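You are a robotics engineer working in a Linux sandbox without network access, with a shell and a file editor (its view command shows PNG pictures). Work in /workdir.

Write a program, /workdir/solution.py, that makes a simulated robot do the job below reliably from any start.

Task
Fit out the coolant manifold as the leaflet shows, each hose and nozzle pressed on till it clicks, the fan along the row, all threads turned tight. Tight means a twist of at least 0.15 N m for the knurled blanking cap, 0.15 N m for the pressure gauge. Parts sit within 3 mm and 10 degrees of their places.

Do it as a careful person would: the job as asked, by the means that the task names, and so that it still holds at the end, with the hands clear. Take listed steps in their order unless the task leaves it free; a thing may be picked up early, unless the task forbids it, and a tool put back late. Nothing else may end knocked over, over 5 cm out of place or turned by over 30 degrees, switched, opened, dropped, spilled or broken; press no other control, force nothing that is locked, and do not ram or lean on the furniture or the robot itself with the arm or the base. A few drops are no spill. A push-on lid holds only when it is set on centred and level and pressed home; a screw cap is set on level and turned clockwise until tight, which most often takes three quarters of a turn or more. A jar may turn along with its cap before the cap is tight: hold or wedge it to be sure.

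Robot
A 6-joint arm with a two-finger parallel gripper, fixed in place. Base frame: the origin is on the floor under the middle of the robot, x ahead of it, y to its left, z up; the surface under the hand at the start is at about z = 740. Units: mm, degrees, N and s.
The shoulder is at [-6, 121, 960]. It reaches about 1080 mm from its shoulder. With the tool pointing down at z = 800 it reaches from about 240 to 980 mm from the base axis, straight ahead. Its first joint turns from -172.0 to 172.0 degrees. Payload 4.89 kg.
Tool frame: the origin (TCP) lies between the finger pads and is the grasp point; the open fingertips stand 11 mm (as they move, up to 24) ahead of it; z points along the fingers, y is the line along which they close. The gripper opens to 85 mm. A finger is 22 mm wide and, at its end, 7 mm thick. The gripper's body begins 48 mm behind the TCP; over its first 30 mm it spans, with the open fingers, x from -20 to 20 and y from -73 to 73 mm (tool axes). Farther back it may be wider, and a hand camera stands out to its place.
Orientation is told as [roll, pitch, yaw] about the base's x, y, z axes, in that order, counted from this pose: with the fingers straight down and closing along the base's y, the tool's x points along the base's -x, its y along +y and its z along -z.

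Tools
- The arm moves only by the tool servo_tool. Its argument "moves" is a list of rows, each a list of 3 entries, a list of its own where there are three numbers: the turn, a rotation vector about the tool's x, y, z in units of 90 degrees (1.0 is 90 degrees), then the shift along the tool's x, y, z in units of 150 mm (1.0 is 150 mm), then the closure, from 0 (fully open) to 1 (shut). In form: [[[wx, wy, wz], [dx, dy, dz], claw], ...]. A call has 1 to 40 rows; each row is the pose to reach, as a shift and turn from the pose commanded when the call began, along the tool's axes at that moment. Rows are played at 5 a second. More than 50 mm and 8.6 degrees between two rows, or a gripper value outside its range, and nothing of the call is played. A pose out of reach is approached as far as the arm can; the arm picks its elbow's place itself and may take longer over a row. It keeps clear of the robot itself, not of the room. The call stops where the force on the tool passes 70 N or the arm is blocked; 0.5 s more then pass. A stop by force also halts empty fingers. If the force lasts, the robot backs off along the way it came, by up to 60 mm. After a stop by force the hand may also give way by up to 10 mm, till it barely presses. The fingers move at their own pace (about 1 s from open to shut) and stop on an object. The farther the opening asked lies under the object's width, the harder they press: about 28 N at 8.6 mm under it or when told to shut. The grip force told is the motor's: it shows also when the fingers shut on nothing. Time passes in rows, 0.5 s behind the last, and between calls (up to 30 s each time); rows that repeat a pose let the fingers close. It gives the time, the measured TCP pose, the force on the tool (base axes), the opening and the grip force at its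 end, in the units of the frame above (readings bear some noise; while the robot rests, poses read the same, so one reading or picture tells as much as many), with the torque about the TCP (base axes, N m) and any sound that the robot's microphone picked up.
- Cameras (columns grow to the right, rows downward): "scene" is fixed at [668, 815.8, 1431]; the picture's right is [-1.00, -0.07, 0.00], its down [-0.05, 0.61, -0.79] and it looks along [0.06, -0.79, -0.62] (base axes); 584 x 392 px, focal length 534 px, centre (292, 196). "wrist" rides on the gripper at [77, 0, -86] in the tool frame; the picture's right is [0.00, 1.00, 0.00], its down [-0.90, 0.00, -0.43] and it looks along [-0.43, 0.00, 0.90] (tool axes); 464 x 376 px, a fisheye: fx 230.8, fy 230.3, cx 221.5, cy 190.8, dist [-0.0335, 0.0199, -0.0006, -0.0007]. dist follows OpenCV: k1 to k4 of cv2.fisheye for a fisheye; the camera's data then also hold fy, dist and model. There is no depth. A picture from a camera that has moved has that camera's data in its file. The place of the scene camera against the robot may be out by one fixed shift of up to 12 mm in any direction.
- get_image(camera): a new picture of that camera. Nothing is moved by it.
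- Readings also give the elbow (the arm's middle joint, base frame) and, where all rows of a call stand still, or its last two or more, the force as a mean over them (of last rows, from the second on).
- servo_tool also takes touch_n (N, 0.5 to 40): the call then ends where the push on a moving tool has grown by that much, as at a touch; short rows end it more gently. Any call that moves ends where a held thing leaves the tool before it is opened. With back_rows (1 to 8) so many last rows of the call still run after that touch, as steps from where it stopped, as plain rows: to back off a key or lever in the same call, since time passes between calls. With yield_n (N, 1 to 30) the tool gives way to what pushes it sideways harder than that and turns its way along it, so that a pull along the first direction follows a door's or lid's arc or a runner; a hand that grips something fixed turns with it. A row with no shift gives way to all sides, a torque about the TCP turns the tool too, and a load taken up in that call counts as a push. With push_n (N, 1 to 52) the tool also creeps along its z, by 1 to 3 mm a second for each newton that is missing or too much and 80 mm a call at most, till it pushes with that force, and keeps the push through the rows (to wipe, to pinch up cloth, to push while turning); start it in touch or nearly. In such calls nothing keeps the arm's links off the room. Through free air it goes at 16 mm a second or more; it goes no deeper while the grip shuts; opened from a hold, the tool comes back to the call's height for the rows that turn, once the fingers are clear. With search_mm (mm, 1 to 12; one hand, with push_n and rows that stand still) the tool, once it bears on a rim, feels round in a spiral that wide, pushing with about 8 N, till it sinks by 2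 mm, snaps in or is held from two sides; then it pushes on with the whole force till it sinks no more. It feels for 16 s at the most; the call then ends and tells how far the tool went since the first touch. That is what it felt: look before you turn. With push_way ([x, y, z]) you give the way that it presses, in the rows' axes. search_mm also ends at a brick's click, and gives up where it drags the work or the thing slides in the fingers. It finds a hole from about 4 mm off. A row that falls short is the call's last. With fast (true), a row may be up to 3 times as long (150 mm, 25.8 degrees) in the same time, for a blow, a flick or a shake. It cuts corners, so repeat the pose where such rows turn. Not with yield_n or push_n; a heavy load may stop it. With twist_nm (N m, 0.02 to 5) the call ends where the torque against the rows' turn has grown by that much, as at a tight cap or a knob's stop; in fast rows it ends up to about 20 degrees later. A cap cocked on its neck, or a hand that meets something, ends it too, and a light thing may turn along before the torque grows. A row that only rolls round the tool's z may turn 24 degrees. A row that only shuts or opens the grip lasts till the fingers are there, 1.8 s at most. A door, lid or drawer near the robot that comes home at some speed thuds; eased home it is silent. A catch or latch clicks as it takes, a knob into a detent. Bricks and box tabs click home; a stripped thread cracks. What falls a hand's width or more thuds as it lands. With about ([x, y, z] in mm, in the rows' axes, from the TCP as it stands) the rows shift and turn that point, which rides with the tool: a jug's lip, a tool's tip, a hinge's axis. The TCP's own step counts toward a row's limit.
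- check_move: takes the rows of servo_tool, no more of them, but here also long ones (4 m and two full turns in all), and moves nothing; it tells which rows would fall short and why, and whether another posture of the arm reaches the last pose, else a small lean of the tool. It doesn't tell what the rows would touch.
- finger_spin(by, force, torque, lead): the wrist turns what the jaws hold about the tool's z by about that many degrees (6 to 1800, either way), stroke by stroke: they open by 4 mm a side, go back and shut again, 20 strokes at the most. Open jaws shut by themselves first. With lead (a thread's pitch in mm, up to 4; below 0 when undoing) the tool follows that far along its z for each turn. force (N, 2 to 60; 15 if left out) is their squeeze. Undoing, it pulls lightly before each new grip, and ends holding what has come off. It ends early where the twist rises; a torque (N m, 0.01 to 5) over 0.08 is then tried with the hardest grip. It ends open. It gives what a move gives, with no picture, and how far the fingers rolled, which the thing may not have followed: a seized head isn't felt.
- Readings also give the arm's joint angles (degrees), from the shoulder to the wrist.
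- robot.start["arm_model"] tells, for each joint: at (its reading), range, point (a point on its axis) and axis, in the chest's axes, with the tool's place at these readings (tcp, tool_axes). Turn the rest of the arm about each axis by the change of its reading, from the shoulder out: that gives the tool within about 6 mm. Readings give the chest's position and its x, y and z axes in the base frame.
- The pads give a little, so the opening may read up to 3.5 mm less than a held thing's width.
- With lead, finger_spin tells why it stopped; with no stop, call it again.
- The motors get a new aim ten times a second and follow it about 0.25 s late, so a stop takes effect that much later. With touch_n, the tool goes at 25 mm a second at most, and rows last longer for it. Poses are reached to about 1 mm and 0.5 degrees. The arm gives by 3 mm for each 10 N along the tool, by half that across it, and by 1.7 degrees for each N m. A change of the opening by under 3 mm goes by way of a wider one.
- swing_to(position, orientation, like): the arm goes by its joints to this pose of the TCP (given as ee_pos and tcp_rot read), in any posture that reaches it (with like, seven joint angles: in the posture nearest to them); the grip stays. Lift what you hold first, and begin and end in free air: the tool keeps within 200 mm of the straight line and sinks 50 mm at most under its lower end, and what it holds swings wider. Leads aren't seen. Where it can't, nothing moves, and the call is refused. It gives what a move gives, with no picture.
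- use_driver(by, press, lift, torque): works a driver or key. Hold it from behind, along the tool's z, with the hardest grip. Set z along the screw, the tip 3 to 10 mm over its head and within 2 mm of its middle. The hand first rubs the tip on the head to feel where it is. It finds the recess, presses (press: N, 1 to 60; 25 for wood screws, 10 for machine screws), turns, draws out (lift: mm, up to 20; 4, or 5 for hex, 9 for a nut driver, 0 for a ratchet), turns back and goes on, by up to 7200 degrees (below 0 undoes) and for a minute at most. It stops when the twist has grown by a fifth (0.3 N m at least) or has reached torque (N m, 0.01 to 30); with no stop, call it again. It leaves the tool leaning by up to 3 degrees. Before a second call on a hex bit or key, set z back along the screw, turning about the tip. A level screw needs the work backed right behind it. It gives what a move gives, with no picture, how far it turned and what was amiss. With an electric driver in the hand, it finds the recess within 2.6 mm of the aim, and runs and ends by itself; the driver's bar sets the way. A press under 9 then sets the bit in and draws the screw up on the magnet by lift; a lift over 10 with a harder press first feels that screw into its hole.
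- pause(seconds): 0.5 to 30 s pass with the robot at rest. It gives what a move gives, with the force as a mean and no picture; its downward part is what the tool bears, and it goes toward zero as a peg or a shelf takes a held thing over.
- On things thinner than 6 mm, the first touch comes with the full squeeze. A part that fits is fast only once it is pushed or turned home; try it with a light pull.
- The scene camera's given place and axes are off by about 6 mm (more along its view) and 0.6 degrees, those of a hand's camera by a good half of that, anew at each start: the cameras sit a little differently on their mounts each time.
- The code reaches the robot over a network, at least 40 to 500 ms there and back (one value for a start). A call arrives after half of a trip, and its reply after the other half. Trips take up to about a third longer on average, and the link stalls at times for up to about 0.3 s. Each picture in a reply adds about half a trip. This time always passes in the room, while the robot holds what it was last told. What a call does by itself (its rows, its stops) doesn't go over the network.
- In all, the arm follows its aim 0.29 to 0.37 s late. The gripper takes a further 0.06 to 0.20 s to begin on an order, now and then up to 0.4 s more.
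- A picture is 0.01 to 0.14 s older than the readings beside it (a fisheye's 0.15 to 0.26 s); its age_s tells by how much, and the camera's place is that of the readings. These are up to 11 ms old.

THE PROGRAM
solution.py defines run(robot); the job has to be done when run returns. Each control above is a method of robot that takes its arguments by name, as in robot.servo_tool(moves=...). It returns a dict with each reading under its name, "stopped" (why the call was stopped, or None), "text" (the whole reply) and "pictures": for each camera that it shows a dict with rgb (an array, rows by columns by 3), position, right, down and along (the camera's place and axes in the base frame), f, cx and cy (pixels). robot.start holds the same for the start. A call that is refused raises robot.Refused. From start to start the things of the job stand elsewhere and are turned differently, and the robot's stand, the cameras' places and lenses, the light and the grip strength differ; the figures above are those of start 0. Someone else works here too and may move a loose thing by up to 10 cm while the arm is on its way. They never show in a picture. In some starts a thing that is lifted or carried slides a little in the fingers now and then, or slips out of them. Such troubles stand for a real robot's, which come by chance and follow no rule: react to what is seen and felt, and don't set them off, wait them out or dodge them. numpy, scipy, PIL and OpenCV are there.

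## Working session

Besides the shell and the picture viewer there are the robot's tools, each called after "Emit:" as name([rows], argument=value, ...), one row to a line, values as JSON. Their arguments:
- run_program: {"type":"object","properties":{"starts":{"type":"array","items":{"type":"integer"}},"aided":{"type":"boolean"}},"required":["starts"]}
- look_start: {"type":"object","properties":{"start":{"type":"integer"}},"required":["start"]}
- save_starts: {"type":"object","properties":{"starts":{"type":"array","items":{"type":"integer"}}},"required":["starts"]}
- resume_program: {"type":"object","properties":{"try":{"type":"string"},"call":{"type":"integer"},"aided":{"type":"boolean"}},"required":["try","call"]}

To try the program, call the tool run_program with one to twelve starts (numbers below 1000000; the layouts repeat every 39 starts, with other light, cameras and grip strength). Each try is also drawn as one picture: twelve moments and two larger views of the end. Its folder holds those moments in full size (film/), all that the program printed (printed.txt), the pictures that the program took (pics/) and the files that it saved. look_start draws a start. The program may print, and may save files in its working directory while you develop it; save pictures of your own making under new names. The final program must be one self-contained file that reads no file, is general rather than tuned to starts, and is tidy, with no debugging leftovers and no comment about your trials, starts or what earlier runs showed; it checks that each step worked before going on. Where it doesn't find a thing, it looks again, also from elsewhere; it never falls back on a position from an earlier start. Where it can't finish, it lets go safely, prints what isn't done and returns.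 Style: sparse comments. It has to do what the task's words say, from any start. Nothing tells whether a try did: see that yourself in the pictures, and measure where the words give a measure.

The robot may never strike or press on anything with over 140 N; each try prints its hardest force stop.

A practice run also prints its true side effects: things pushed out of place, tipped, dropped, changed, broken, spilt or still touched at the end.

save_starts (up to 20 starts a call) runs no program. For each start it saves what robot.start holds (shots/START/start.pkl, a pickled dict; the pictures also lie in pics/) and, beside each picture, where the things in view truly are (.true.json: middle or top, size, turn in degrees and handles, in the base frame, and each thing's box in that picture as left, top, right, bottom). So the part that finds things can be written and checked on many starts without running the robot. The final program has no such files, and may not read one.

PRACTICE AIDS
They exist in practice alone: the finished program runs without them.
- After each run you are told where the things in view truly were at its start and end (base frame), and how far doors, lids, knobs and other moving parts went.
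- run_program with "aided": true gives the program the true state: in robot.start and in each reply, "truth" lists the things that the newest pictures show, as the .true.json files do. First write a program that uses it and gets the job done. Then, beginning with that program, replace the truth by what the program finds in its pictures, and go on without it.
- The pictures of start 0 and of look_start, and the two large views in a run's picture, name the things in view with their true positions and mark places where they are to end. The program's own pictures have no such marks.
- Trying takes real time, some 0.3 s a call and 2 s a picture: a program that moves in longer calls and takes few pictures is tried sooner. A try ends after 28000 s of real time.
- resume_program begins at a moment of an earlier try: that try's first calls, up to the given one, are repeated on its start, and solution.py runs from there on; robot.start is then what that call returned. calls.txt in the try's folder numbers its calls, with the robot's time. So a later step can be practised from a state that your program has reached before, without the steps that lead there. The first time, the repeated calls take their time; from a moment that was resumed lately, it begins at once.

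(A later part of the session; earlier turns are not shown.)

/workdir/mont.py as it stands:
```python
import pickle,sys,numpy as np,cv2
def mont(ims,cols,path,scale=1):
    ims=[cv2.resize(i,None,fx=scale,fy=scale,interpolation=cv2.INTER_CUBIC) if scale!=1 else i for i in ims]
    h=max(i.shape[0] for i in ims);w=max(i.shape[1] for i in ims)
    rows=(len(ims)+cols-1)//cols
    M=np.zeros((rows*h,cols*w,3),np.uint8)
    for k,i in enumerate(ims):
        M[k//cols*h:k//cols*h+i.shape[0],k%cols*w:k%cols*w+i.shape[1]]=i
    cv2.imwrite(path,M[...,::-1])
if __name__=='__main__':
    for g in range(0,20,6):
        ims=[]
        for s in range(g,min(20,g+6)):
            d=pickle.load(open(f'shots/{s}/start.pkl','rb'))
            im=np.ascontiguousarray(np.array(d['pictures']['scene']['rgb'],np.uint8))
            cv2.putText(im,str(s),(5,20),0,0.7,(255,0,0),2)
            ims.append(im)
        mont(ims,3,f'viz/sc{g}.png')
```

View /workdir/viz/sc12.png

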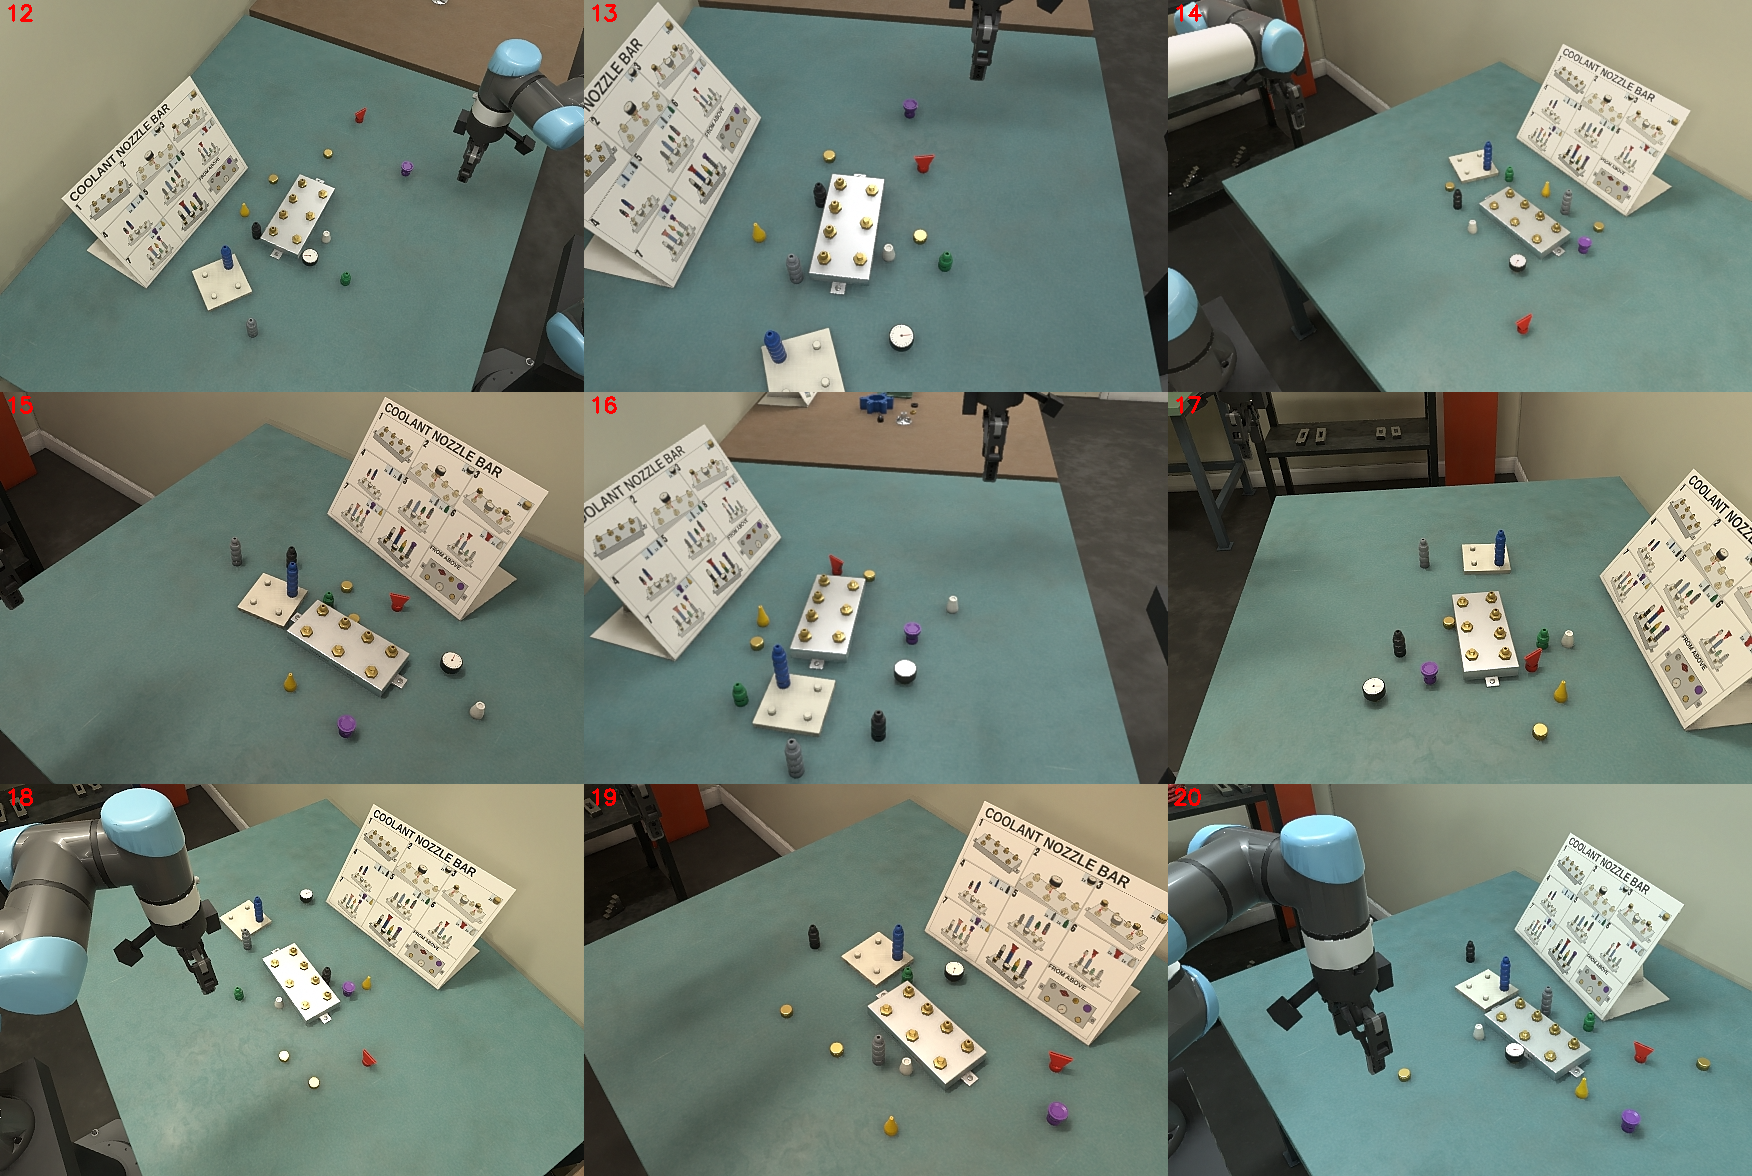

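View /workdir/viz/sc21.png

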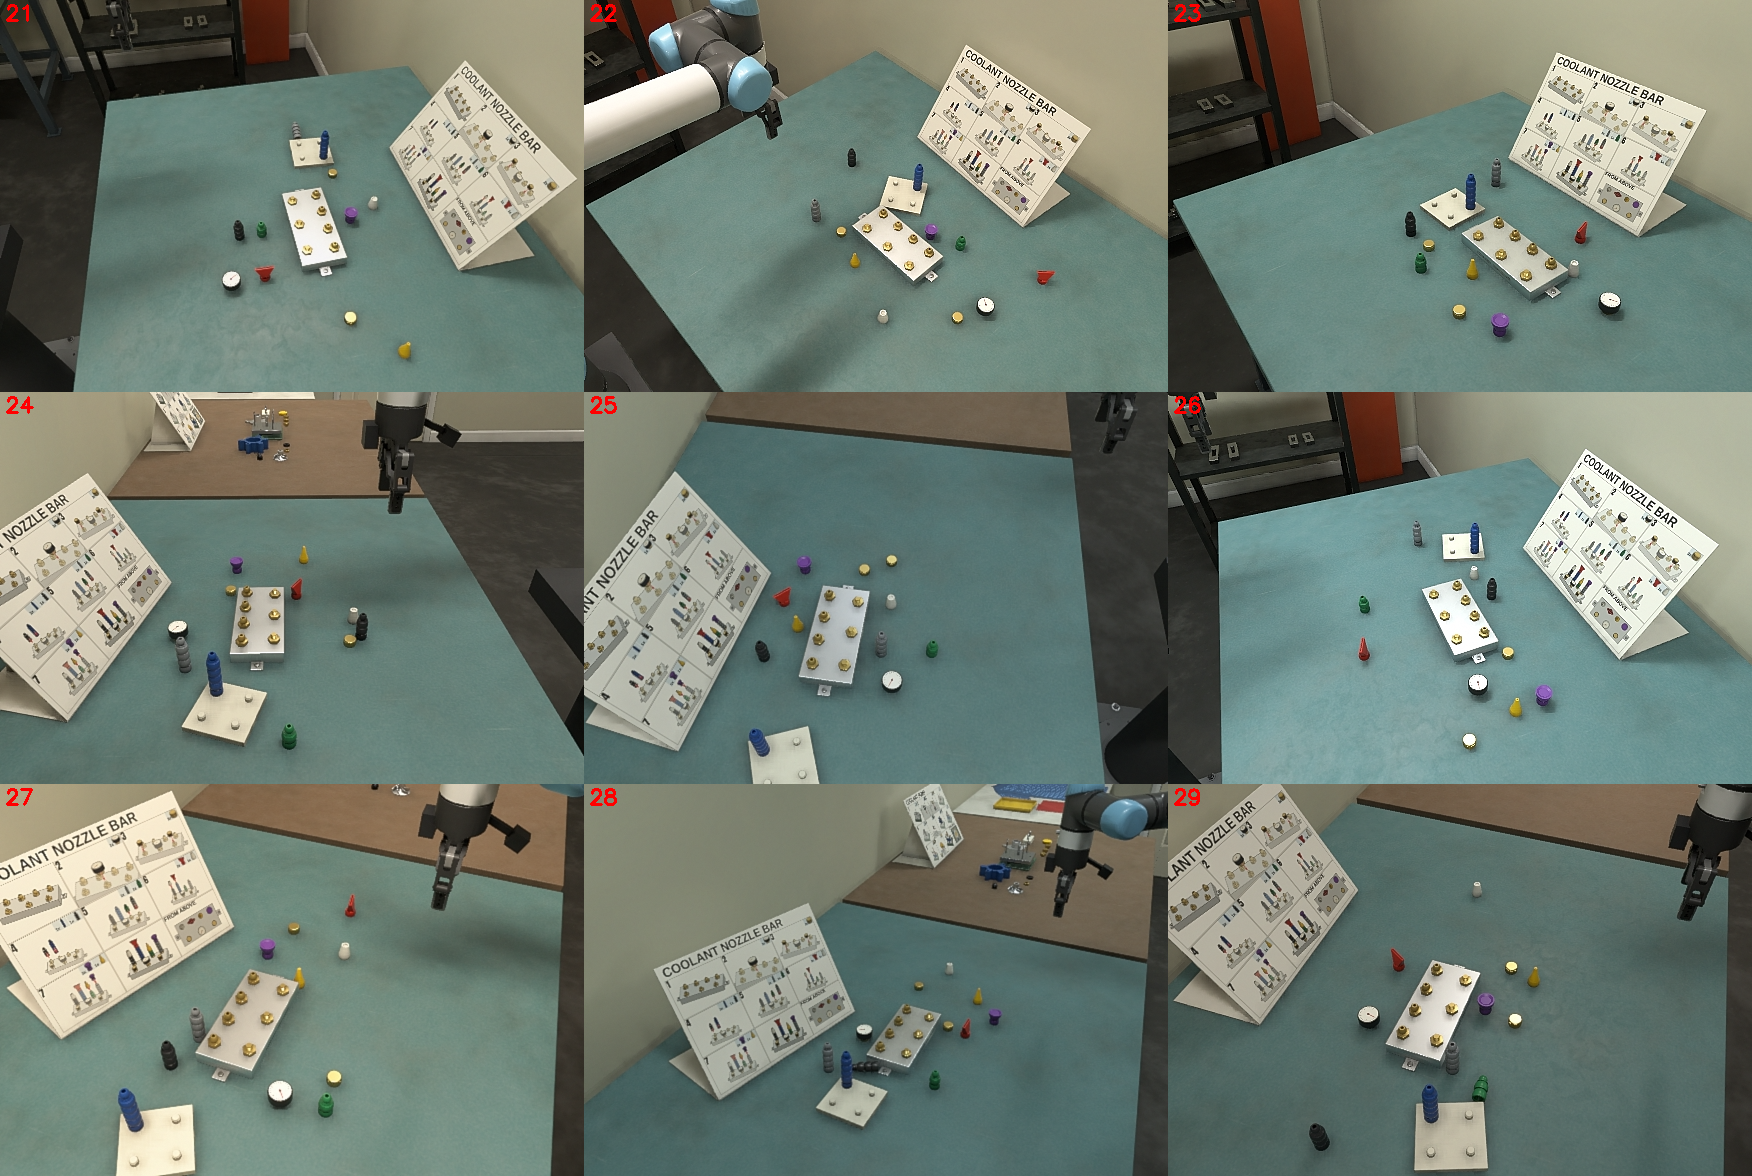

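View /workdir/viz/sc30.png

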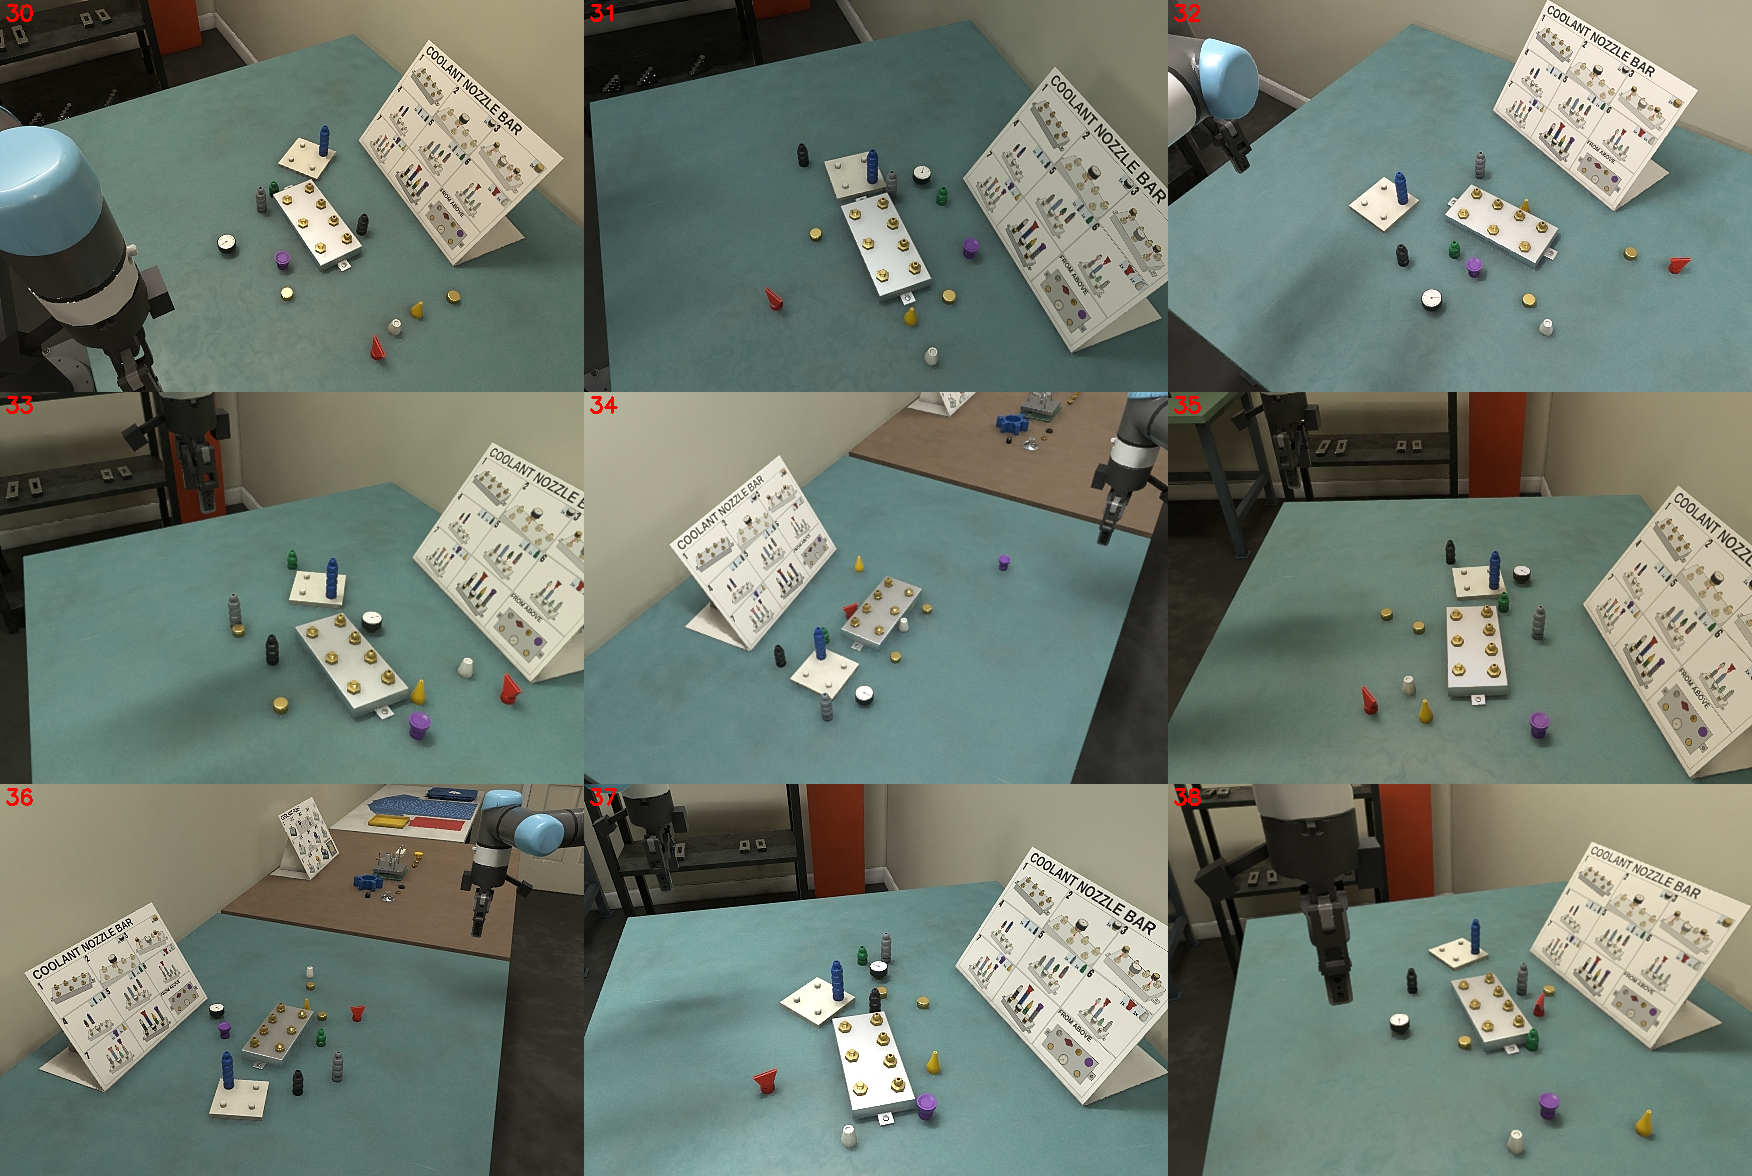

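```bash
cd /workdir; cat > devlib.py <<'E'
import numpy as np, cv2, pickle, json
from scipy.spatial.transform import Rotation as Rot
R0=np.diag([-1.,1,-1])
def rot_of(rpy): return Rot.from_euler('xyz',rpy,degrees=True).as_matrix()@R0
def rpy_of(R): return Rot.from_matrix(R@R0).as_euler('xyz',degrees=True)
def ray(c,u,v):
    x=(u-c['cx'])/c['f'];y=(v-c['cy'])/c.get('fy',c['f'])
    if c.get('model')=='fisheye':
        rd=np.hypot(x,y);t=rd;k=c['dist']
        for _ in range(10): t=rd/(1+k[0]*t**2+k[1]*t**4+k[2]*t**6+k[3]*t**8)
        d=np.array([np.sin(t)*x/max(rd,1e-9),np.sin(t)*y/max(rd,1e-9),np.cos(t)])
    else: d=np.array([x,y,1.])
    d=np.array([c['right'],c['down'],c['along']]).T@d
    return d/np.linalg.norm(d)
def hit(c,u,v,z):
    d=ray(c,u,v);p=np.array(c['position']);return p+d*(z-p[2])/d[2]
class Dev:
    def __init__(s,robot):
        s.r=robot;s.last=robot.start;s.sync();s.claw=1-s.last['gripper_width']/85;s.claw=min(1,max(0,s.claw));s.n=0
    def sync(s):
        s.p=np.array(s.last['ee_pos'],float);s.R=rot_of(s.last['tcp_rot'])
    def go(s,p=None,R=None,claw=None,step=45,hold=0,verbose=True,**kw):
        p=s.p if p is None else np.array(p,float);R=s.R if R is None else R
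        if claw is not None:s.claw=claw
        d=s.R.T@(p-s.p);w=Rot.from_matrix(s.R.T@R).as_rotvec(degrees=True)
        n=max(1,int(np.ceil(max(np.linalg.norm(d)/step,np.linalg.norm(w)/8))))
        rows=[[list(w*i/n/90),list(d*i/n/150),s.claw] for i in range(1,n+1)]
        rows+=[rows[-1]]*hold
        s.last=s.r.servo_tool(moves=rows,**kw)
        s.p=p;s.R=R
        if verbose:print('GO',np.round(p,1),np.round(rpy_of(R),1),kw,'->',s.last['text'].replace('\n',' | '),'| stopped',s.last['stopped'])
        if s.last['stopped']:s.sync()
        return s.last
    def snap(s,name,cam='wrist'):
        o=s.r.get_image(camera=cam)
        pickle.dump(dict(o),open(f'{name}.pkl','wb'))
        return o
E
python3 - <<'E'
from devlib import *
c=pickle.load(open('shots/0/start.pkl','rb'))['pictures']['scene']
print(hit(c,92,245,740),hit(c,173,132,740))
for uv in [(255,177),(252,192),(249,209),(245,228),(286,181),(283,204),(279,229)]: print(hit(c,*uv,775))
for uv in [(232,245),(288,247),(296,174),(248,172)]: print(hit(c,*uv,765))
E
```

```text
[1096.86829754  111.87704988  740.        ] [1046.23758415 -299.84843156  740.        ]
[811.53383585 -78.70944208 775.        ]
[810.98301295 -27.29454518 775.        ]
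[809.63393182  26.5915296  775.        ]
[809.44158833  82.08630651 775.        ]
[745.81401404 -69.46342164 775.        ]
[745.42130838   6.42192304 775.        ]
[746.40168385  80.22594969 775.        ]
[828.45474075 118.68095924 765.        ]
[726.87913207 116.43765945 765.        ]
[ 727.77225421 -109.61127567  765.        ]
[ 831.04713089 -109.36410029  765.        ]
```

```bash
cd /workdir; python3 - <<'E'
from devlib import *
c=pickle.load(open('shots/0/start.pkl','rb'))['pictures']['scene']
a,b=hit(c,92,245,740),hit(c,173,132,740)
e=(b-a)/np.linalg.norm(b-a)
d=ray(c,106,27);p=np.array(c['position']);t=((b-p)@e)/(d@e);q=p+t*d;print(q,q-b,np.linalg.norm(q-b),np.linalg.norm(b-a))
E
cat > body.py <<'E'
def run(robot):
    import time
    d=Dev(robot)
    print(robot.start.get('truth'))
    print([m for m in dir(robot) if not m.startswith('_')])
    a=np.array([1096.9,111.9,740]);b=np.array([1046.2,-299.8,740])
    e=(b-a)/np.linalg.norm(b-a);back=np.array([-e[1],e[0],0])
    up=back*np.cos(np.radians(60))+np.array([0,0,1])*np.sin(np.radians(60))
    n=np.cross(e,up)
    yaw=np.degrees(np.arctan2(back[1],back[0]))
    R=rot_of([0,-35,yaw])
    print(n,R)
    d.go([700,0,1050],rot_of([0,0,0]))
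    print({k:type(v) for k,v in d.last.items()}, d.last['pictures'].keys())
    d.snap('top')
    k=0
    for h in (230,150,75):
        for u in ((80,210,340) if h!=150 else (340,210,80)):
            cam=a+e*u+up*h+n*160
            d.go(cam-R@np.array([77,0,-86]),R)
            d.snap(f'leaf{k}');k+=1
    d.go([700,0,1050],rot_of([0,0,0]))
E
cat devlib.py body.py > solution.py
```

```text
[1165.15692058 -314.47218237  996.22702106] [118.91933643 -14.6237508  256.22702106] 282.8567640827076 414.8268810061549
```

```bash
cd /workdir; sed -i 's/radians(60)/radians(65)/g' body.py; cat devlib.py body.py > solution.py
```

```text
(no output)
```

Emit:
run_program(starts=[0], aided=true)

```text
start 0: the program ran to its end; ended at 22 s after 21 calls; force stops 0; side effects: none; picture: runs/004_start0/film.png
truly, at the start (base frame, mm): three-link hose middle [919.0, 86.0, 770.0], turned -97.0 degrees; wide nozzle middle [661.0, 20.0, 755.0], turned -51.0 degrees; five-link hose middle [785.0, 219.0, 798.0], turned -112.0 degrees; fan nozzle middle [982.0, -47.0, 760.0], turned -7.0 degrees; two-link hose middle [874.0, 353.0, 762.0], turned 68.0 degrees; fine nozzle middle [915.0, -102.0, 762.0], turned -5.0 degrees; four-link hose middle [625.0, 119.0, 778.0], turned -140.0 degrees; bell nozzle middle [908.0, -192.0, 756.0], turned -160.0 degrees; knurled blanking cap middle [694.0, -39.0, 747.0], turned 149.0 degrees; knurled blanking cap middle [620.0, -195.0, 747.0], turned 155.0 degrees; pressure gauge middle [718.0, -154.0, 754.0], turned -107.0 degrees; hose holder middle [769.0, 258.0, 751.0], turned -112.0 degrees
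truly, at the end (base frame, mm): three-link hose middle [919.0, 86.0, 770.0], turned -97.0 degrees; wide nozzle middle [661.0, 20.0, 755.0], turned -51.0 degrees; five-link hose middle [785.0, 219.0, 798.0], turned -112.0 degrees; fan nozzle middle [982.0, -47.0, 760.0], turned -7.0 degrees; two-link hose middle [874.0, 353.0, 762.0], turned 68.0 degrees; fine nozzle middle [915.0, -102.0, 762.0], turned -5.0 degrees; four-link hose middle [625.0, 119.0, 778.0], turned -140.0 degrees; bell nozzle middle [908.0, -192.0, 756.0], turned -160.0 degrees; knurled blanking cap middle [694.0, -39.0, 747.0], turned 149.0 degrees; knurled blanking cap middle [620.0, -195.0, 747.0], turned 155.0 degrees; pressure gauge middle [718.0, -154.0, 754.0], turned -107.0 degrees
1117.7   28.7  917.3] [  0. -35.  -7.] {} -> clock: 13.7 | ee_pos: [1020.0, 21.1, 930.7] | tcp_rot: [-0.6, -28.2, -5.4] | force: [0.2, 0.5, 0.7] | ft_torque: [-0.01, -0.01, 0.0] | gripper_width: 84.9 | grip_force: 0.0 | joint angles: [-6.8, 59.1, 0.0, 42.9, 130.3, 89.9, -1.2] | elbow: [423.7, -37.1, 1178.0] | joints allow a turn about the tool's z of: [170.0, -170.0] | chest position: [0.1, 0.1, 959.7] | chest axes: [[1.0, 0.0002, 0.0], [-0.0002, 1.0, 0.0], [0.0, 0.0, 1.0]] | stopped None
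GO [1086.2   32.6  849.3] [  0. -35.  -7.] {} -> clock: 15.8 | ee_pos: [982.4, 27.3, 867.5] | tcp_rot: [-0.5, -28.3, -5.4] | force: [0.6, -0.8, 1.0] | ft_torque: [0.02, 0.01, -0.02] | gripper_width: 84.9 | grip_force: 0.1 | joint angles: [-6.7, 56.3, 0.0, 58.2, 142.8, 89.8, -1.1] | elbow: [411.2, -34.6, 1197.2] | joints allow a turn about the tool's z of: [170.0, -170.0] | chest position: [0.1, -0.0, 959.7] | chest axes: [[1.0, 0.0, 0.0], [0.0, 1.0, 0.0], [0.0, 0.0, 1.0]] | stopped None
GO [1070.3  -96.4  849.3] [  0. -35.  -7.] {} -> clock: 17.2 | ee_pos: [970.6, -100.5, 869.9] | tcp_rot: [-0.4, -28.3, -5.4] | force: [-0.3, -1.0, -0.8] | ft_torque: [0.03, 0.03, 0.0] | gripper_width: 84.9 | grip_force: 0.0 | joint angles: [-15.9, 54.9, 0.0, 60.5, 143.4, 85.4, -9.3] | elbow: [395.5, -87.8, 1202.7] | joints allow a turn about the tool's z of: [180.0, -160.0] | chest position: [0.1, -0.1, 959.7] | chest axes: [[1.0, -0.0002, 0.0], [0.0002, 1.0, 0.0001], [0.0, -0.0001, 1.0]] | stopped None
GO [1054.4 -225.4  849.3] [  0. -35.  -7.] {} -> clock: 18.6 | ee_pos: [957.0, -231.9, 869.9] | tcp_rot: [-0.3, -28.2, -5.4] | force: [-1.4, -0.9, 0.6] | ft_torque: [0.01, 0.0, 0.03] | gripper_width: 84.9 | grip_force: 0.0 | joint angles: [-25.1, 56.4, 0.0, 57.2, 140.6, 81.1, -17.5] | elbow: [385.5, -143.2, 1196.0] | joints allow a turn about the tool's z of: [190.0, -150.0] | chest position: [0.1, -0.1, 959.7] | chest axes: [[1.0, -0.0002, 0.0], [0.0002, 1.0, 0.0001], [0.0, -0.0001, 1.0]] | stopped None
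GO [ 700.    0. 1050.] [0. 0. 0.] {} -> clock: 21.6 | ee_pos: [622.7, -14.0, 1112.8] | tcp_rot: [0.4, 6.5, 1.4] | force: [-0.7, 0.6, 0.2] | ft_torque: [-0.01, 0.0, -0.01] | gripper_width: 84.9 | grip_force: 0.0 | joint angles: [-14.6, 11.4, 0.0, 80.4, 85.5, 91.4, -15.9] | elbow: [141.0, -15.8, 1375.9] | joints allow a turn about the tool's z of: [190.0, -160.0] | chest position: [0.0, 0.1, 959.7] | chest axes: [[1.0, 0.0001, 0.0001], [-0.0001, 1.0, 0.0], [-0.0001, 0.0, 1.0]] | stopped None
```

```bash
cd /workdir; ls runs/004_start0 runs/004_start0/*/ | head -80; cut -c1-700 runs/004_start0/printed.txt | head -12; cat runs/004_start0/calls.txt | cut -c1-200 | head
```

```text
runs/004_start0:
calls.txt
film
film.png
leaf0.pkl
leaf1.pkl
leaf2.pkl
leaf3.pkl
leaf4.pkl
leaf5.pkl
leaf6.pkl
leaf7.pkl
leaf8.pkl
pics
printed.txt
solution.py
top.pkl

runs/004_start0/film/:
00_0s.png
01_0s.png
02_6s.png
03_6s.png
04_6s.png
05_12s.png
06_12s.png
07_19s.png
08_19s.png
09_19s.png
10_22s.png
11_22s.png

runs/004_start0/pics/:
000_scene.json
000_scene.png
000_wrist.json
000_wrist.png
002_wrist.json
002_wrist.png
005_wrist.json
005_wrist.png
007_wrist.json
007_wrist.png
009_wrist.json
009_wrist.png
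011_wrist.json
011_wrist.png
014_wrist.json
014_wrist.png
016_wrist.json
016_wrist.png
018_wrist.json
018_wrist.png
020_wrist.json
020_wrist.png
023_wrist.json
023_wrist.png
[{'name': 'three-link hose', 'centre': [919.0, 86.0, 770.0], 'size': [24.0, 23.0, 60.0], 'yaw': -97.0, 'tilt': 0, 'foot_top_z': [740.0, 800.0]}, {'name': 'wide nozzle', 'centre': [661.0, 20.0, 755.0], 'size': [24.0, 22.0, 31.0], 'yaw': -51.0, 'tilt': 0, 'foot_top_z': [740.0, 771.0]}, {'name': 'five-link hose', 'centre': [785.0, 219.0, 798.0], 'size': [24.0, 23.0, 92.0], 'yaw': -112.0, 'tilt': 0, 'foot_top_z': [752.0, 844.0]}, {'name': 'fan nozzle', 'centre': [982.0, -47.0, 760.0], 'size': [42.0, 22.0, 40.0], 'yaw': -7.0, 'tilt': 0, 'foot_top_z': [740.0, 780.0]}, {'name': 'two-link hose', 'centre': [874.0, 353.0, 762.0], 'size': [24.0, 23.0, 44.0], 'yaw': 68.0, 'tilt': 0, 'foot_top_z': [740.0
['Refused', 'start']
[-0.89951271  0.11077312  0.42261826] [[-0.81301042  0.12222462  0.56927603]
 [ 0.10012055  0.99250246 -0.07010516]
 [-0.57357644  0.         -0.81915204]]
GO [ 700.    0. 1050.] [0. 0. 0.] {} -> clock: 2.8 | ee_pos: [701.0, -1.2, 1049.2] | tcp_rot: [0.1, 0.1, 0.0] | force: [0.3, 0.2, 0.3] | ft_torque: [-0.03, 0.01, -0.01] | gripper_width: 84.9 | grip_force: 0.1 | joint angles: [-12.2, 19.5, 0.0, 80.7, 100.1, 89.9, -12.2] | elbow: [201.9, -22.8, 1361.7] | joints allow a turn about the tool's z of: [180.0, -160.0] | chest position: [0.1, -0.0, 959.7] | chest axes: [[1.0, -0.0001, 0.0], [0.0001, 1.0, 0.0], [0.0, 0.0, 1.0]] | stopped None
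{'stopped': <class 'NoneType'>, 'text': <class 'str'>, 'clock': <class 'float'>, 'ee_pos': <class 'list'>, 'tcp_rot': <class 'list'>, 'force': <class 'list'>, 'ft_torque': <class 'list'>, 'gripper_width': <class 'float'>, 'grip_force': <class 'float'>, 'joint angles': <class 'list'>, 'elbow': <class 'list'>, "joints allow a turn about the tool's z of": <class 'list'>, 'chest position': <class 'list'>, 'chest axes': <class 'list'>, 'truth': <class 'list'>, 'pictures': <class 'dict'>} dict_keys([])
GO [1151.2   24.6  989.8] [  0. -35.  -7.] {} -> clock: 5.6 | ee_pos: [1062.6, 18.6, 999.6] | tcp_rot: [-0.5, -28.3, -5.4] | force: [-0.2, 0.1, 0.3] | ft_torque: [-0.06, 0.0, -0.03] | gripper_width: 84.9 | grip_force: 0.0 | joint angles: [-6.6, 74.6, 0.0, 1.8, 104.7, 89.9, -1.1] | elbow: [468.2, -39.6, 1071.3] | out of reach, approached as far as the arm can: row 9 (row 9: joint 3 at its end (1 is at the shoulder); short by 7.0 mm and 0.0 degrees) | joints allow a turn about the tool's z of: [170.0, -170.0] | chest position: [0.1, -0.0, 959.7] | chest axes: [[1.0, 0.0, 0.0], [0.0, 1.0, 0.0], [0.0, 0.0, 1.0]] | stopped None
GO [1135.3 -104.4  989.8] [  0. -35.  -7.] {} -> clock: 7.2 | ee_pos: [1044.5, -111.7, 1001.6] | tcp_rot: [-0.4, -28.3, -5.4] | force: [0.5, 0.3, -0.1] | ft_torque: [0.02, 0.02, -0.02] | gripper_width: 84.9 | grip_force: 0.1 | joint angles: [-15.3, 65.5, 0.0, 19.9, 113.4, 85.7, -8.7] | elbow: [438.3, -96.3, 1139.0] | joints allow a turn about the tool's z of: [180.0, -160.0] | chest position: [0.1, -0.0, 959.7] | chest axes: [[1.0, -0.0002, 0.0], [0.0002, 1.0, 0.0], [0.0, 0.0, 1.0]] | stopped None
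GO [1119.5 -233.4  989.8] [  0. -35.  -7.] {} -> clock: 8.7 | ee_pos: [1033.6, -239.4, 1001.4] | tcp_rot: [-0.4, -28.3, -5.4] | force: [-0.1, -0.1, -0.2] | ft_torque: [0.0, -0.01, 0.02] | gripper_width: 84.9 | grip_force: 0.0 | joint angles: [-23.4, 74.5, 0.0, 1.4, 103.2, 82.0, -16.0] | elbow: [441.3, -159.1, 1072.3] | joints allow a turn about the tool's z of: [190.0, -160.0] | chest position: [0.1, -0.0, 959.7] | chest axes: [[1.0, -0.0002, 0.0], [0.0002, 1.0, 0.0], [0.0, 0.0, 1.0]] | stopped None
GO [1085.9 -229.3  917.3] [  0. -35.  -7.] {} -> clock: 10.0 | ee_pos: [994.1, -235.2, 934.6] | tcp_rot: [-0.5, -28.4, -5.4] | force: [-0.1, -0.5, 0.7] | ft_torque: [0.0, 0.01, -0.03] | gripper_width: 84.9 | grip_force: 0.1 | joint angles: [-24.3, 59.2, 0.0, 42.0, 128.4, 81.6, -16.7] | elbow: [398.0, -144.2, 1176.4] | joints allow a turn about the tool's z of: [190.0, -150.0] | chest position: [0.1, -0.0, 959.7] | chest axes: [[1.0, 0.0, 0.0], [0.0, 1.0, 0.0], [0.0, 0.0, 1.0]] | stopped None
GO [1101.8 -100.3  917.3] [  0. -35.  -7.] {} -> clock: 12.3 | ee_pos: [1005.9, -108.0, 934.7] | tcp_rot: [-0.5, -28.3, -5.4] | force: [0.6, 0.0, 0.5] | ft_torque: [0.01, -0.01, -0.02] | gripper_width: 84.9 | grip_force: 0.1 | joint angles: [-15.7, 57.1, 0.0, 46.1, 131.2, 85.6, -9.1] | elbow: [407.2, -88.3, 1192.5] | joints allow a turn about the tool's z of: [180.0, -160.0] | chest position: [0.1, -0.0, 959.7] | chest axes: [[1.0, 0.0, 0.0], [0.0, 1.0, 0.0], [0.0, 0.0, 1.0]] | stopped None
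1 2.8 s servo_tool
2 2.9 s get_image
3 5.6 s servo_tool
4 5.7 s get_image
5 7.2 s servo_tool
6 7.2 s get_image
7 8.7 s servo_tool
8 8.8 s get_image
9 10.0 s servo_tool
10 10.1 s get_image
```

```bash
cd /workdir; cat > body.py <<'E'
def run(robot):
    d=Dev(robot)
    a=np.array([1096.9,111.9,740]);b=np.array([1046.2,-299.8,740])
    e=(b-a)/np.linalg.norm(b-a);back=np.array([-e[1],e[0],0])
    up=back*np.cos(np.radians(65))+np.array([0,0,1])*np.sin(np.radians(65))
    n=np.cross(e,up)
    yaw=np.degrees(np.arctan2(back[1],back[0]))
    R=rot_of([0,-58,yaw])
    d.go([700,0,1050],rot_of([0,0,0]))
    d.go([950,0,1000],R)
    k=0
    for h in (205,125,55):
        for u in ((80,210,340) if h!=125 else (340,210,80)):
            cam=a+e*u+up*h+n*140
            p=cam-R@np.array([77,0,-86])
            p+=n*max(0,35-(p-a)@n)
            d.go(p,R)
            d.sync()
            d.snap(f'leaf{k}');k+=1
    d.go([900,0,1050],R)
    d.go([700,0,1050],rot_of([0,0,0]))
E
cat devlib.py body.py > solution.py
```

```text
(no output)
```

Emit:
run_program(starts=[0], aided=true)

```text
start 0: the program ran to its end; ended at 25 s after 22 calls; force stops 0; side effects: none; picture: runs/005_start0/film.png
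truly, at the start (base frame, mm): three-link hose middle [919.0, 86.0, 770.0], turned -97.0 degrees; wide nozzle middle [661.0, 20.0, 755.0], turned -51.0 degrees; five-link hose middle [785.0, 219.0, 798.0], turned -112.0 degrees; fan nozzle middle [982.0, -47.0, 760.0], turned -7.0 degrees; two-link hose middle [874.0, 353.0, 762.0], turned 68.0 degrees; fine nozzle middle [915.0, -102.0, 762.0], turned -5.0 degrees; four-link hose middle [625.0, 119.0, 778.0], turned -140.0 degrees; bell nozzle middle [908.0, -192.0, 756.0], turned -160.0 degrees; knurled blanking cap middle [694.0, -39.0, 747.0], turned 149.0 degrees; knurled blanking cap middle [620.0, -195.0, 747.0], turned 155.0 degrees; pressure gauge middle [718.0, -154.0, 754.0], turned -107.0 degrees; hose holder middle [769.0, 258.0, 751.0], turned -112.0 degrees
truly, at the end (base frame, mm): three-link hose middle [919.0, 86.0, 770.0], turned -97.0 degrees; wide nozzle middle [661.0, 20.0, 755.0], turned -51.0 degrees; five-link hose middle [785.0, 219.0, 798.0], turned -112.0 degrees; fan nozzle middle [982.0, -47.0, 760.0], turned -7.0 degrees; two-link hose middle [874.0, 353.0, 762.0], turned 68.0 degrees; fine nozzle middle [915.0, -102.0, 762.0], turned -5.0 degrees; four-link hose middle [625.0, 119.0, 778.0], turned -140.0 degrees; bell nozzle middle [908.0, -192.0, 756.0], turned -160.0 degrees; knurled blanking cap middle [694.0, -39.0, 747.0], turned 149.0 degrees; knurled blanking cap middle [620.0, -195.0, 747.0], turned 155.0 degrees; pressure gauge middle [718.0, -154.0, 754.0], turned -107.0 degrees; hose holder middle [769.0, 258.0, 751.0], turned -112.0 degrees
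0], [0.0, 0.0, 1.0]] | stopped None
GO [1097.1   31.3  868.7] [ -0. -58.  -7.] {} -> clock: 15.4 | ee_pos: [1099.7, 32.4, 871.2] | tcp_rot: [0.0, -58.1, -7.0] | force: [-0.3, -0.7, -1.0] | ft_torque: [0.0, 0.02, -0.01] | gripper_width: 84.9 | grip_force: 0.0 | joint angles: [-5.3, 75.8, 0.0, 36.7, 170.6, 91.5, 0.9] | elbow: [470.5, -29.8, 1062.7] | joints allow a turn about the tool's z of: [170.0, -170.0] | chest position: [0.1, -0.0, 959.7] | chest axes: [[1.0, 0.0, 0.0], [0.0, 1.0, 0.0], [0.0, 0.0, 1.0]] | stopped None
GO [1081.3  -97.8  868.7] [ -0. -58.  -7.] {} -> clock: 16.9 | ee_pos: [1080.9, -98.5, 867.9] | tcp_rot: [0.0, -58.0, -7.0] | force: [-1.3, -0.5, 0.6] | ft_torque: [-0.02, 0.01, 0.01] | gripper_width: 84.9 | grip_force: 0.0 | joint angles: [-14.5, 72.6, 0.0, 43.9, 174.3, 83.6, -4.0] | elbow: [455.5, -94.2, 1088.0] | joints allow a turn about the tool's z of: [180.0, -170.0] | chest position: [0.1, -0.0, 959.7] | chest axes: [[1.0, -0.0002, 0.0], [0.0002, 1.0, 0.0], [0.0, 0.0, 1.0]] | stopped None
GO [1065.4 -226.8  868.7] [ -0. -58.  -7.] {} -> clock: 19.2 | ee_pos: [1065.0, -226.9, 869.1] | tcp_rot: [-0.1, -57.9, -7.0] | force: [-0.4, 0.4, 0.0] | ft_torque: [0.0, 0.03, -0.01] | gripper_width: 84.9 | grip_force: 0.0 | joint angles: [-23.5, 73.3, 0.0, 42.2, 172.3, 76.1, -8.9] | elbow: [434.0, -157.8, 1080.9] | joints allow a turn about the tool's z of: [180.0, -160.0] | chest position: [0.1, -0.0, 959.7] | chest axes: [[1.0, 0.0, 0.0], [0.0, 1.0, 0.0], [0.0, 0.0, 1.0]] | stopped None
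GO [ 900.    0. 1050.] [ -0. -58.  -7.] {} -> clock: 22.5 | ee_pos: [898.1, -0.0, 1048.7] | tcp_rot: [0.0, -57.9, -7.0] | force: [0.7, -0.3, -0.1] | ft_torque: [-0.04, -0.02, -0.01] | gripper_width: 84.9 | grip_force: 0.1 | joint angles: [-9.9, 34.6, 0.0, 89.1, 181.6, 87.5, -1.6] | elbow: [299.6, -35.3, 1311.5] | joints allow a turn about the tool's z of: [170.0, -170.0] | chest position: [0.1, -0.0, 959.7] | chest axes: [[1.0, 0.0, 0.0], [0.0, 1.0, 0.0], [0.0, 0.0, 1.0]] | stopped None
GO [ 700.    0. 1050.] [0. 0. 0.] {} -> clock: 24.8 | ee_pos: [697.2, -0.9, 1050.2] | tcp_rot: [0.2, -0.2, 0.0] | force: [0.6, 0.8, 1.3] | ft_torque: [-0.05, 0.03, 0.01] | gripper_width: 84.9 | grip_force: 0.1 | joint angles: [-12.3, 18.8, 0.0, 81.6, 100.5, 89.8, -12.3] | elbow: [195.6, -24.9, 1362.6] | joints allow a turn about the tool's z of: [180.0, -160.0] | chest position: [0.1, -0.0, 959.7] | chest axes: [[1.0, 0.0, 0.0], [0.0, 1.0, 0.0], [0.0, 0.0, 1.0]] | stopped None
```

```bash
cd /workdir; python3 - <<'E'
from devlib import *
def project(c,P):
    M=np.array([c['right'],c['down'],c['along']]);q=(P-np.array(c['position']))@M.T
    if c.get('model')=='fisheye':
        r=np.hypot(q[...,0],q[...,1]);t=np.arctan2(r,q[...,2]);k=c['dist']
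        s=t*(1+k[0]*t**2+k[1]*t**4+k[2]*t**6+k[3]*t**8)/np.maximum(r,1e-9)
        return c['cx']+c['f']*q[...,0]*s,c['cy']+c['fy']*q[...,1]*s
    return c['cx']+c['f']*q[...,0]/q[...,2],c['cy']+c['f']*q[...,1]/q[...,2]
a=np.array([1096.9,111.9,740]);b=np.array([1046.2,-299.8,740])
e=(b-a)/np.linalg.norm(b-a);back=np.array([-e[1],e[0],0])
up=back*np.cos(np.radians(65))+np.array([0,0,1])*np.sin(np.radians(65))
from mont import mont
ims={}
k=0
for r,h in enumerate((205,125,55)):
    for u in ((80,210,340) if h!=125 else (340,210,80)):
        c=pickle.load(open(f'runs/005_start0/leaf{k}.pkl','rb'))['pictures']['wrist'];k+=1
        U,H=np.meshgrid(u+np.arange(-80,80,.28),h+np.arange(55,-60,-.28))
        x,y=project(c,a+U[...,None]*e+H[...,None]*up)
        ims[(r,u)]=cv2.remap(np.array(c['rgb'],np.uint8),x.astype('f4'),y.astype('f4'),cv2.INTER_LANCZOS4)
mont([ims[k] for k in sorted(ims)],3,'viz/leaf.png')
E
```

```text
(no output)
```

View /workdir/viz/leaf.png

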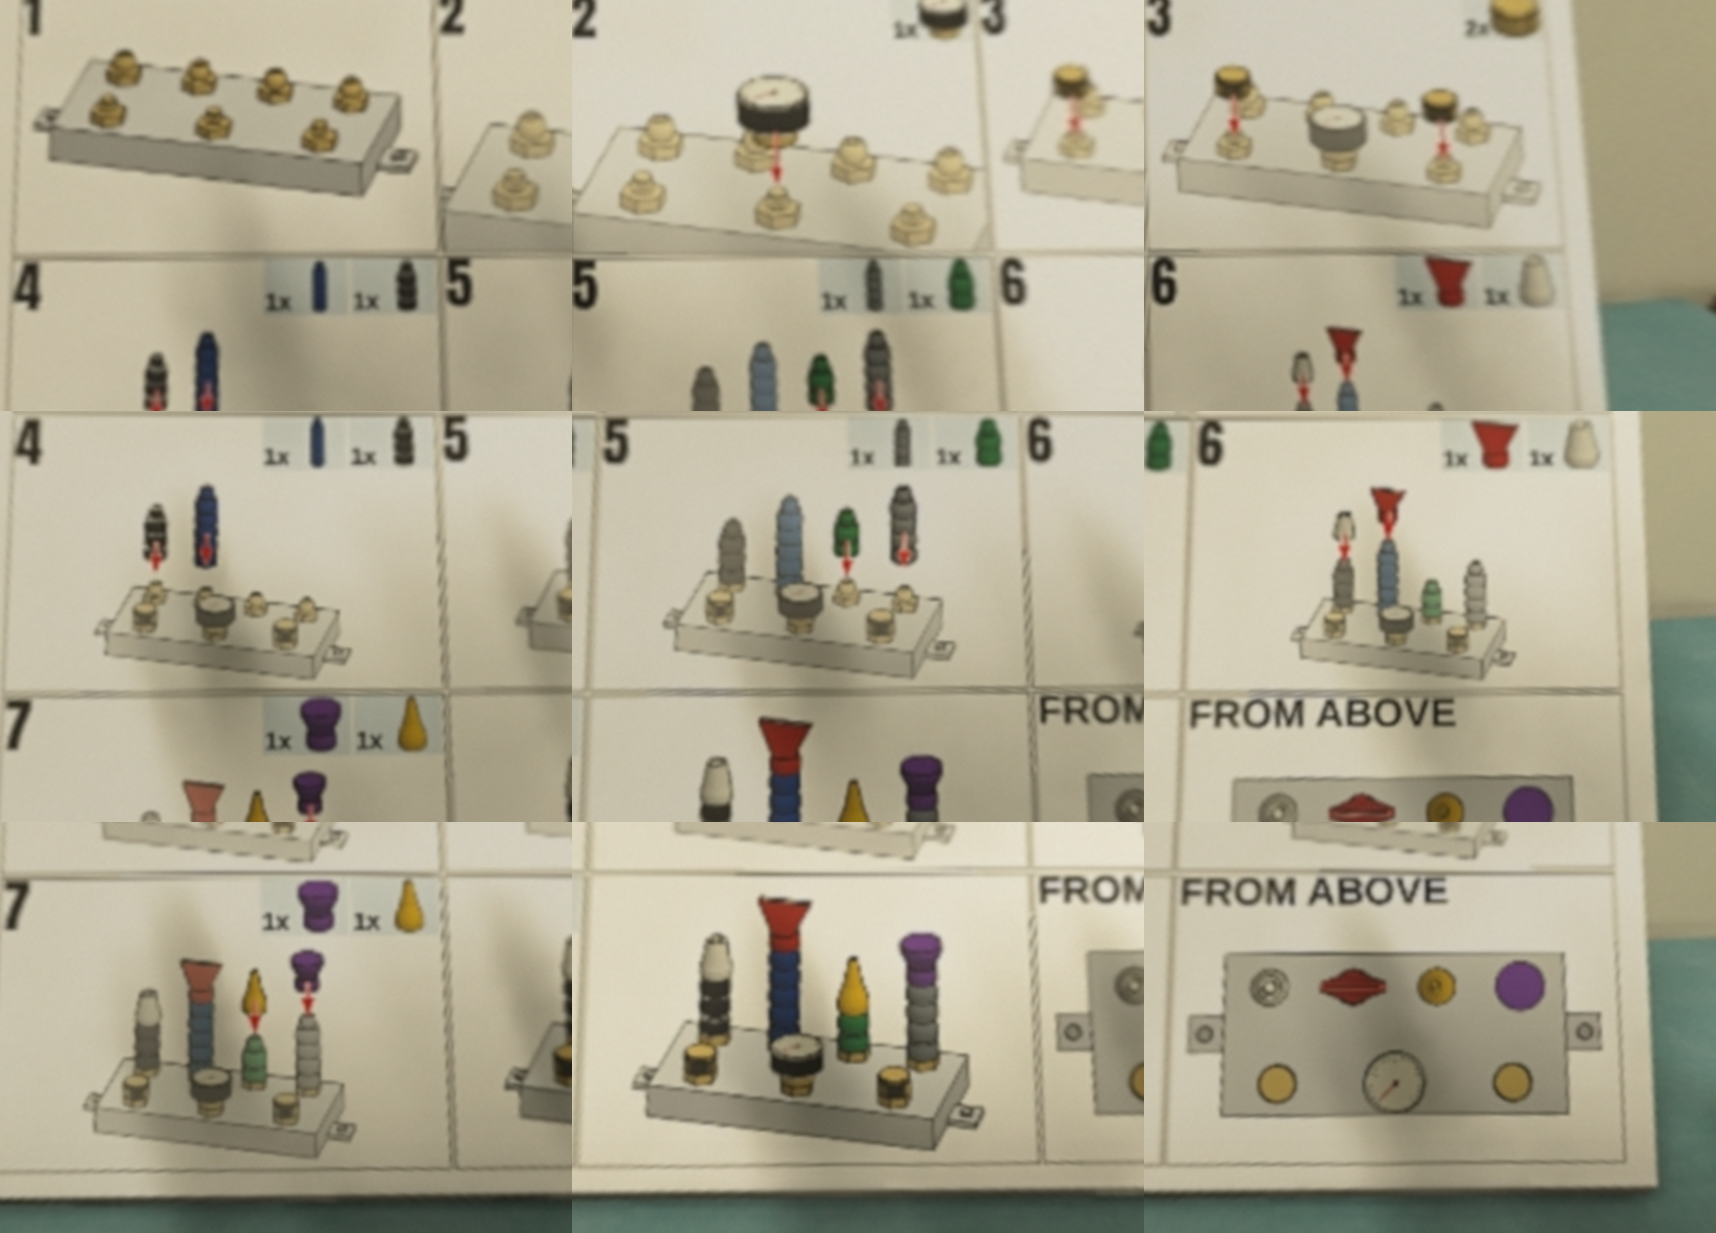

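```bash
cd /workdir; cat >> devlib.py <<'E'
def project(c,P):
    M=np.array([c['right'],c['down'],c['along']]);q=(np.asarray(P,float)-np.array(c['position']))@M.T
    if c.get('model')=='fisheye':
        r=np.hypot(q[...,0],q[...,1]);t=np.arctan2(r,q[...,2]);k=c['dist']
        s=t*(1+k[0]*t**2+k[1]*t**4+k[2]*t**6+k[3]*t**8)/np.maximum(r,1e-9)
        return c['cx']+c['f']*q[...,0]*s,c['cy']+c['fy']*q[...,1]*s
    return c['cx']+c['f']*q[...,0]/q[...,2],c['cy']+c['f']*q[...,1]/q[...,2]
E
cat > body.py <<'E'
def run(robot):
    d=Dev(robot)
    T=robot.start['truth']
    d.go([700,0,1000],rot_of([0,0,0]),hold=2,verbose=False);d.snap('top0')
    k=0
    for yaw in (0,-80,-150,0,80,150,0):
        R=rot_of([0,0,yaw])
        for z in (870,):
            d.go([778,4,z],R,hold=2,verbose=False);d.snap(f'man{k}');k+=1
    d.go([720,4,900],rot_of([0,0,0]),hold=2,verbose=False);d.snap(f'man{k}');k+=1
    d.go([778,4,805],rot_of([0,0,0]),hold=2,verbose=False);d.snap(f'man{k}');k+=1
    d.go([778,4,900],rot_of([0,0,0]),verbose=False)
    for i,t in enumerate(T):
        c=np.array(t['centre'])
        if 'holder' in t['name']:continue
        yaw=np.degrees(np.arctan2(c[1],c[0]))
        R=rot_of([0,-30,yaw])
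        p=np.array([c[0],c[1],t['foot_top_z'][1]+22])-R[:,2]*[1,1,0]*40
        d.go([p[0],p[1],900],R,verbose=False);d.sync()
        d.go(p,R,hold=2,verbose=False);d.snap(f'part{i}')
        d.go([p[0],p[1],900],R,verbose=False);d.sync()
E
cat devlib.py body.py > solution.py
```

```text
(no output)
```

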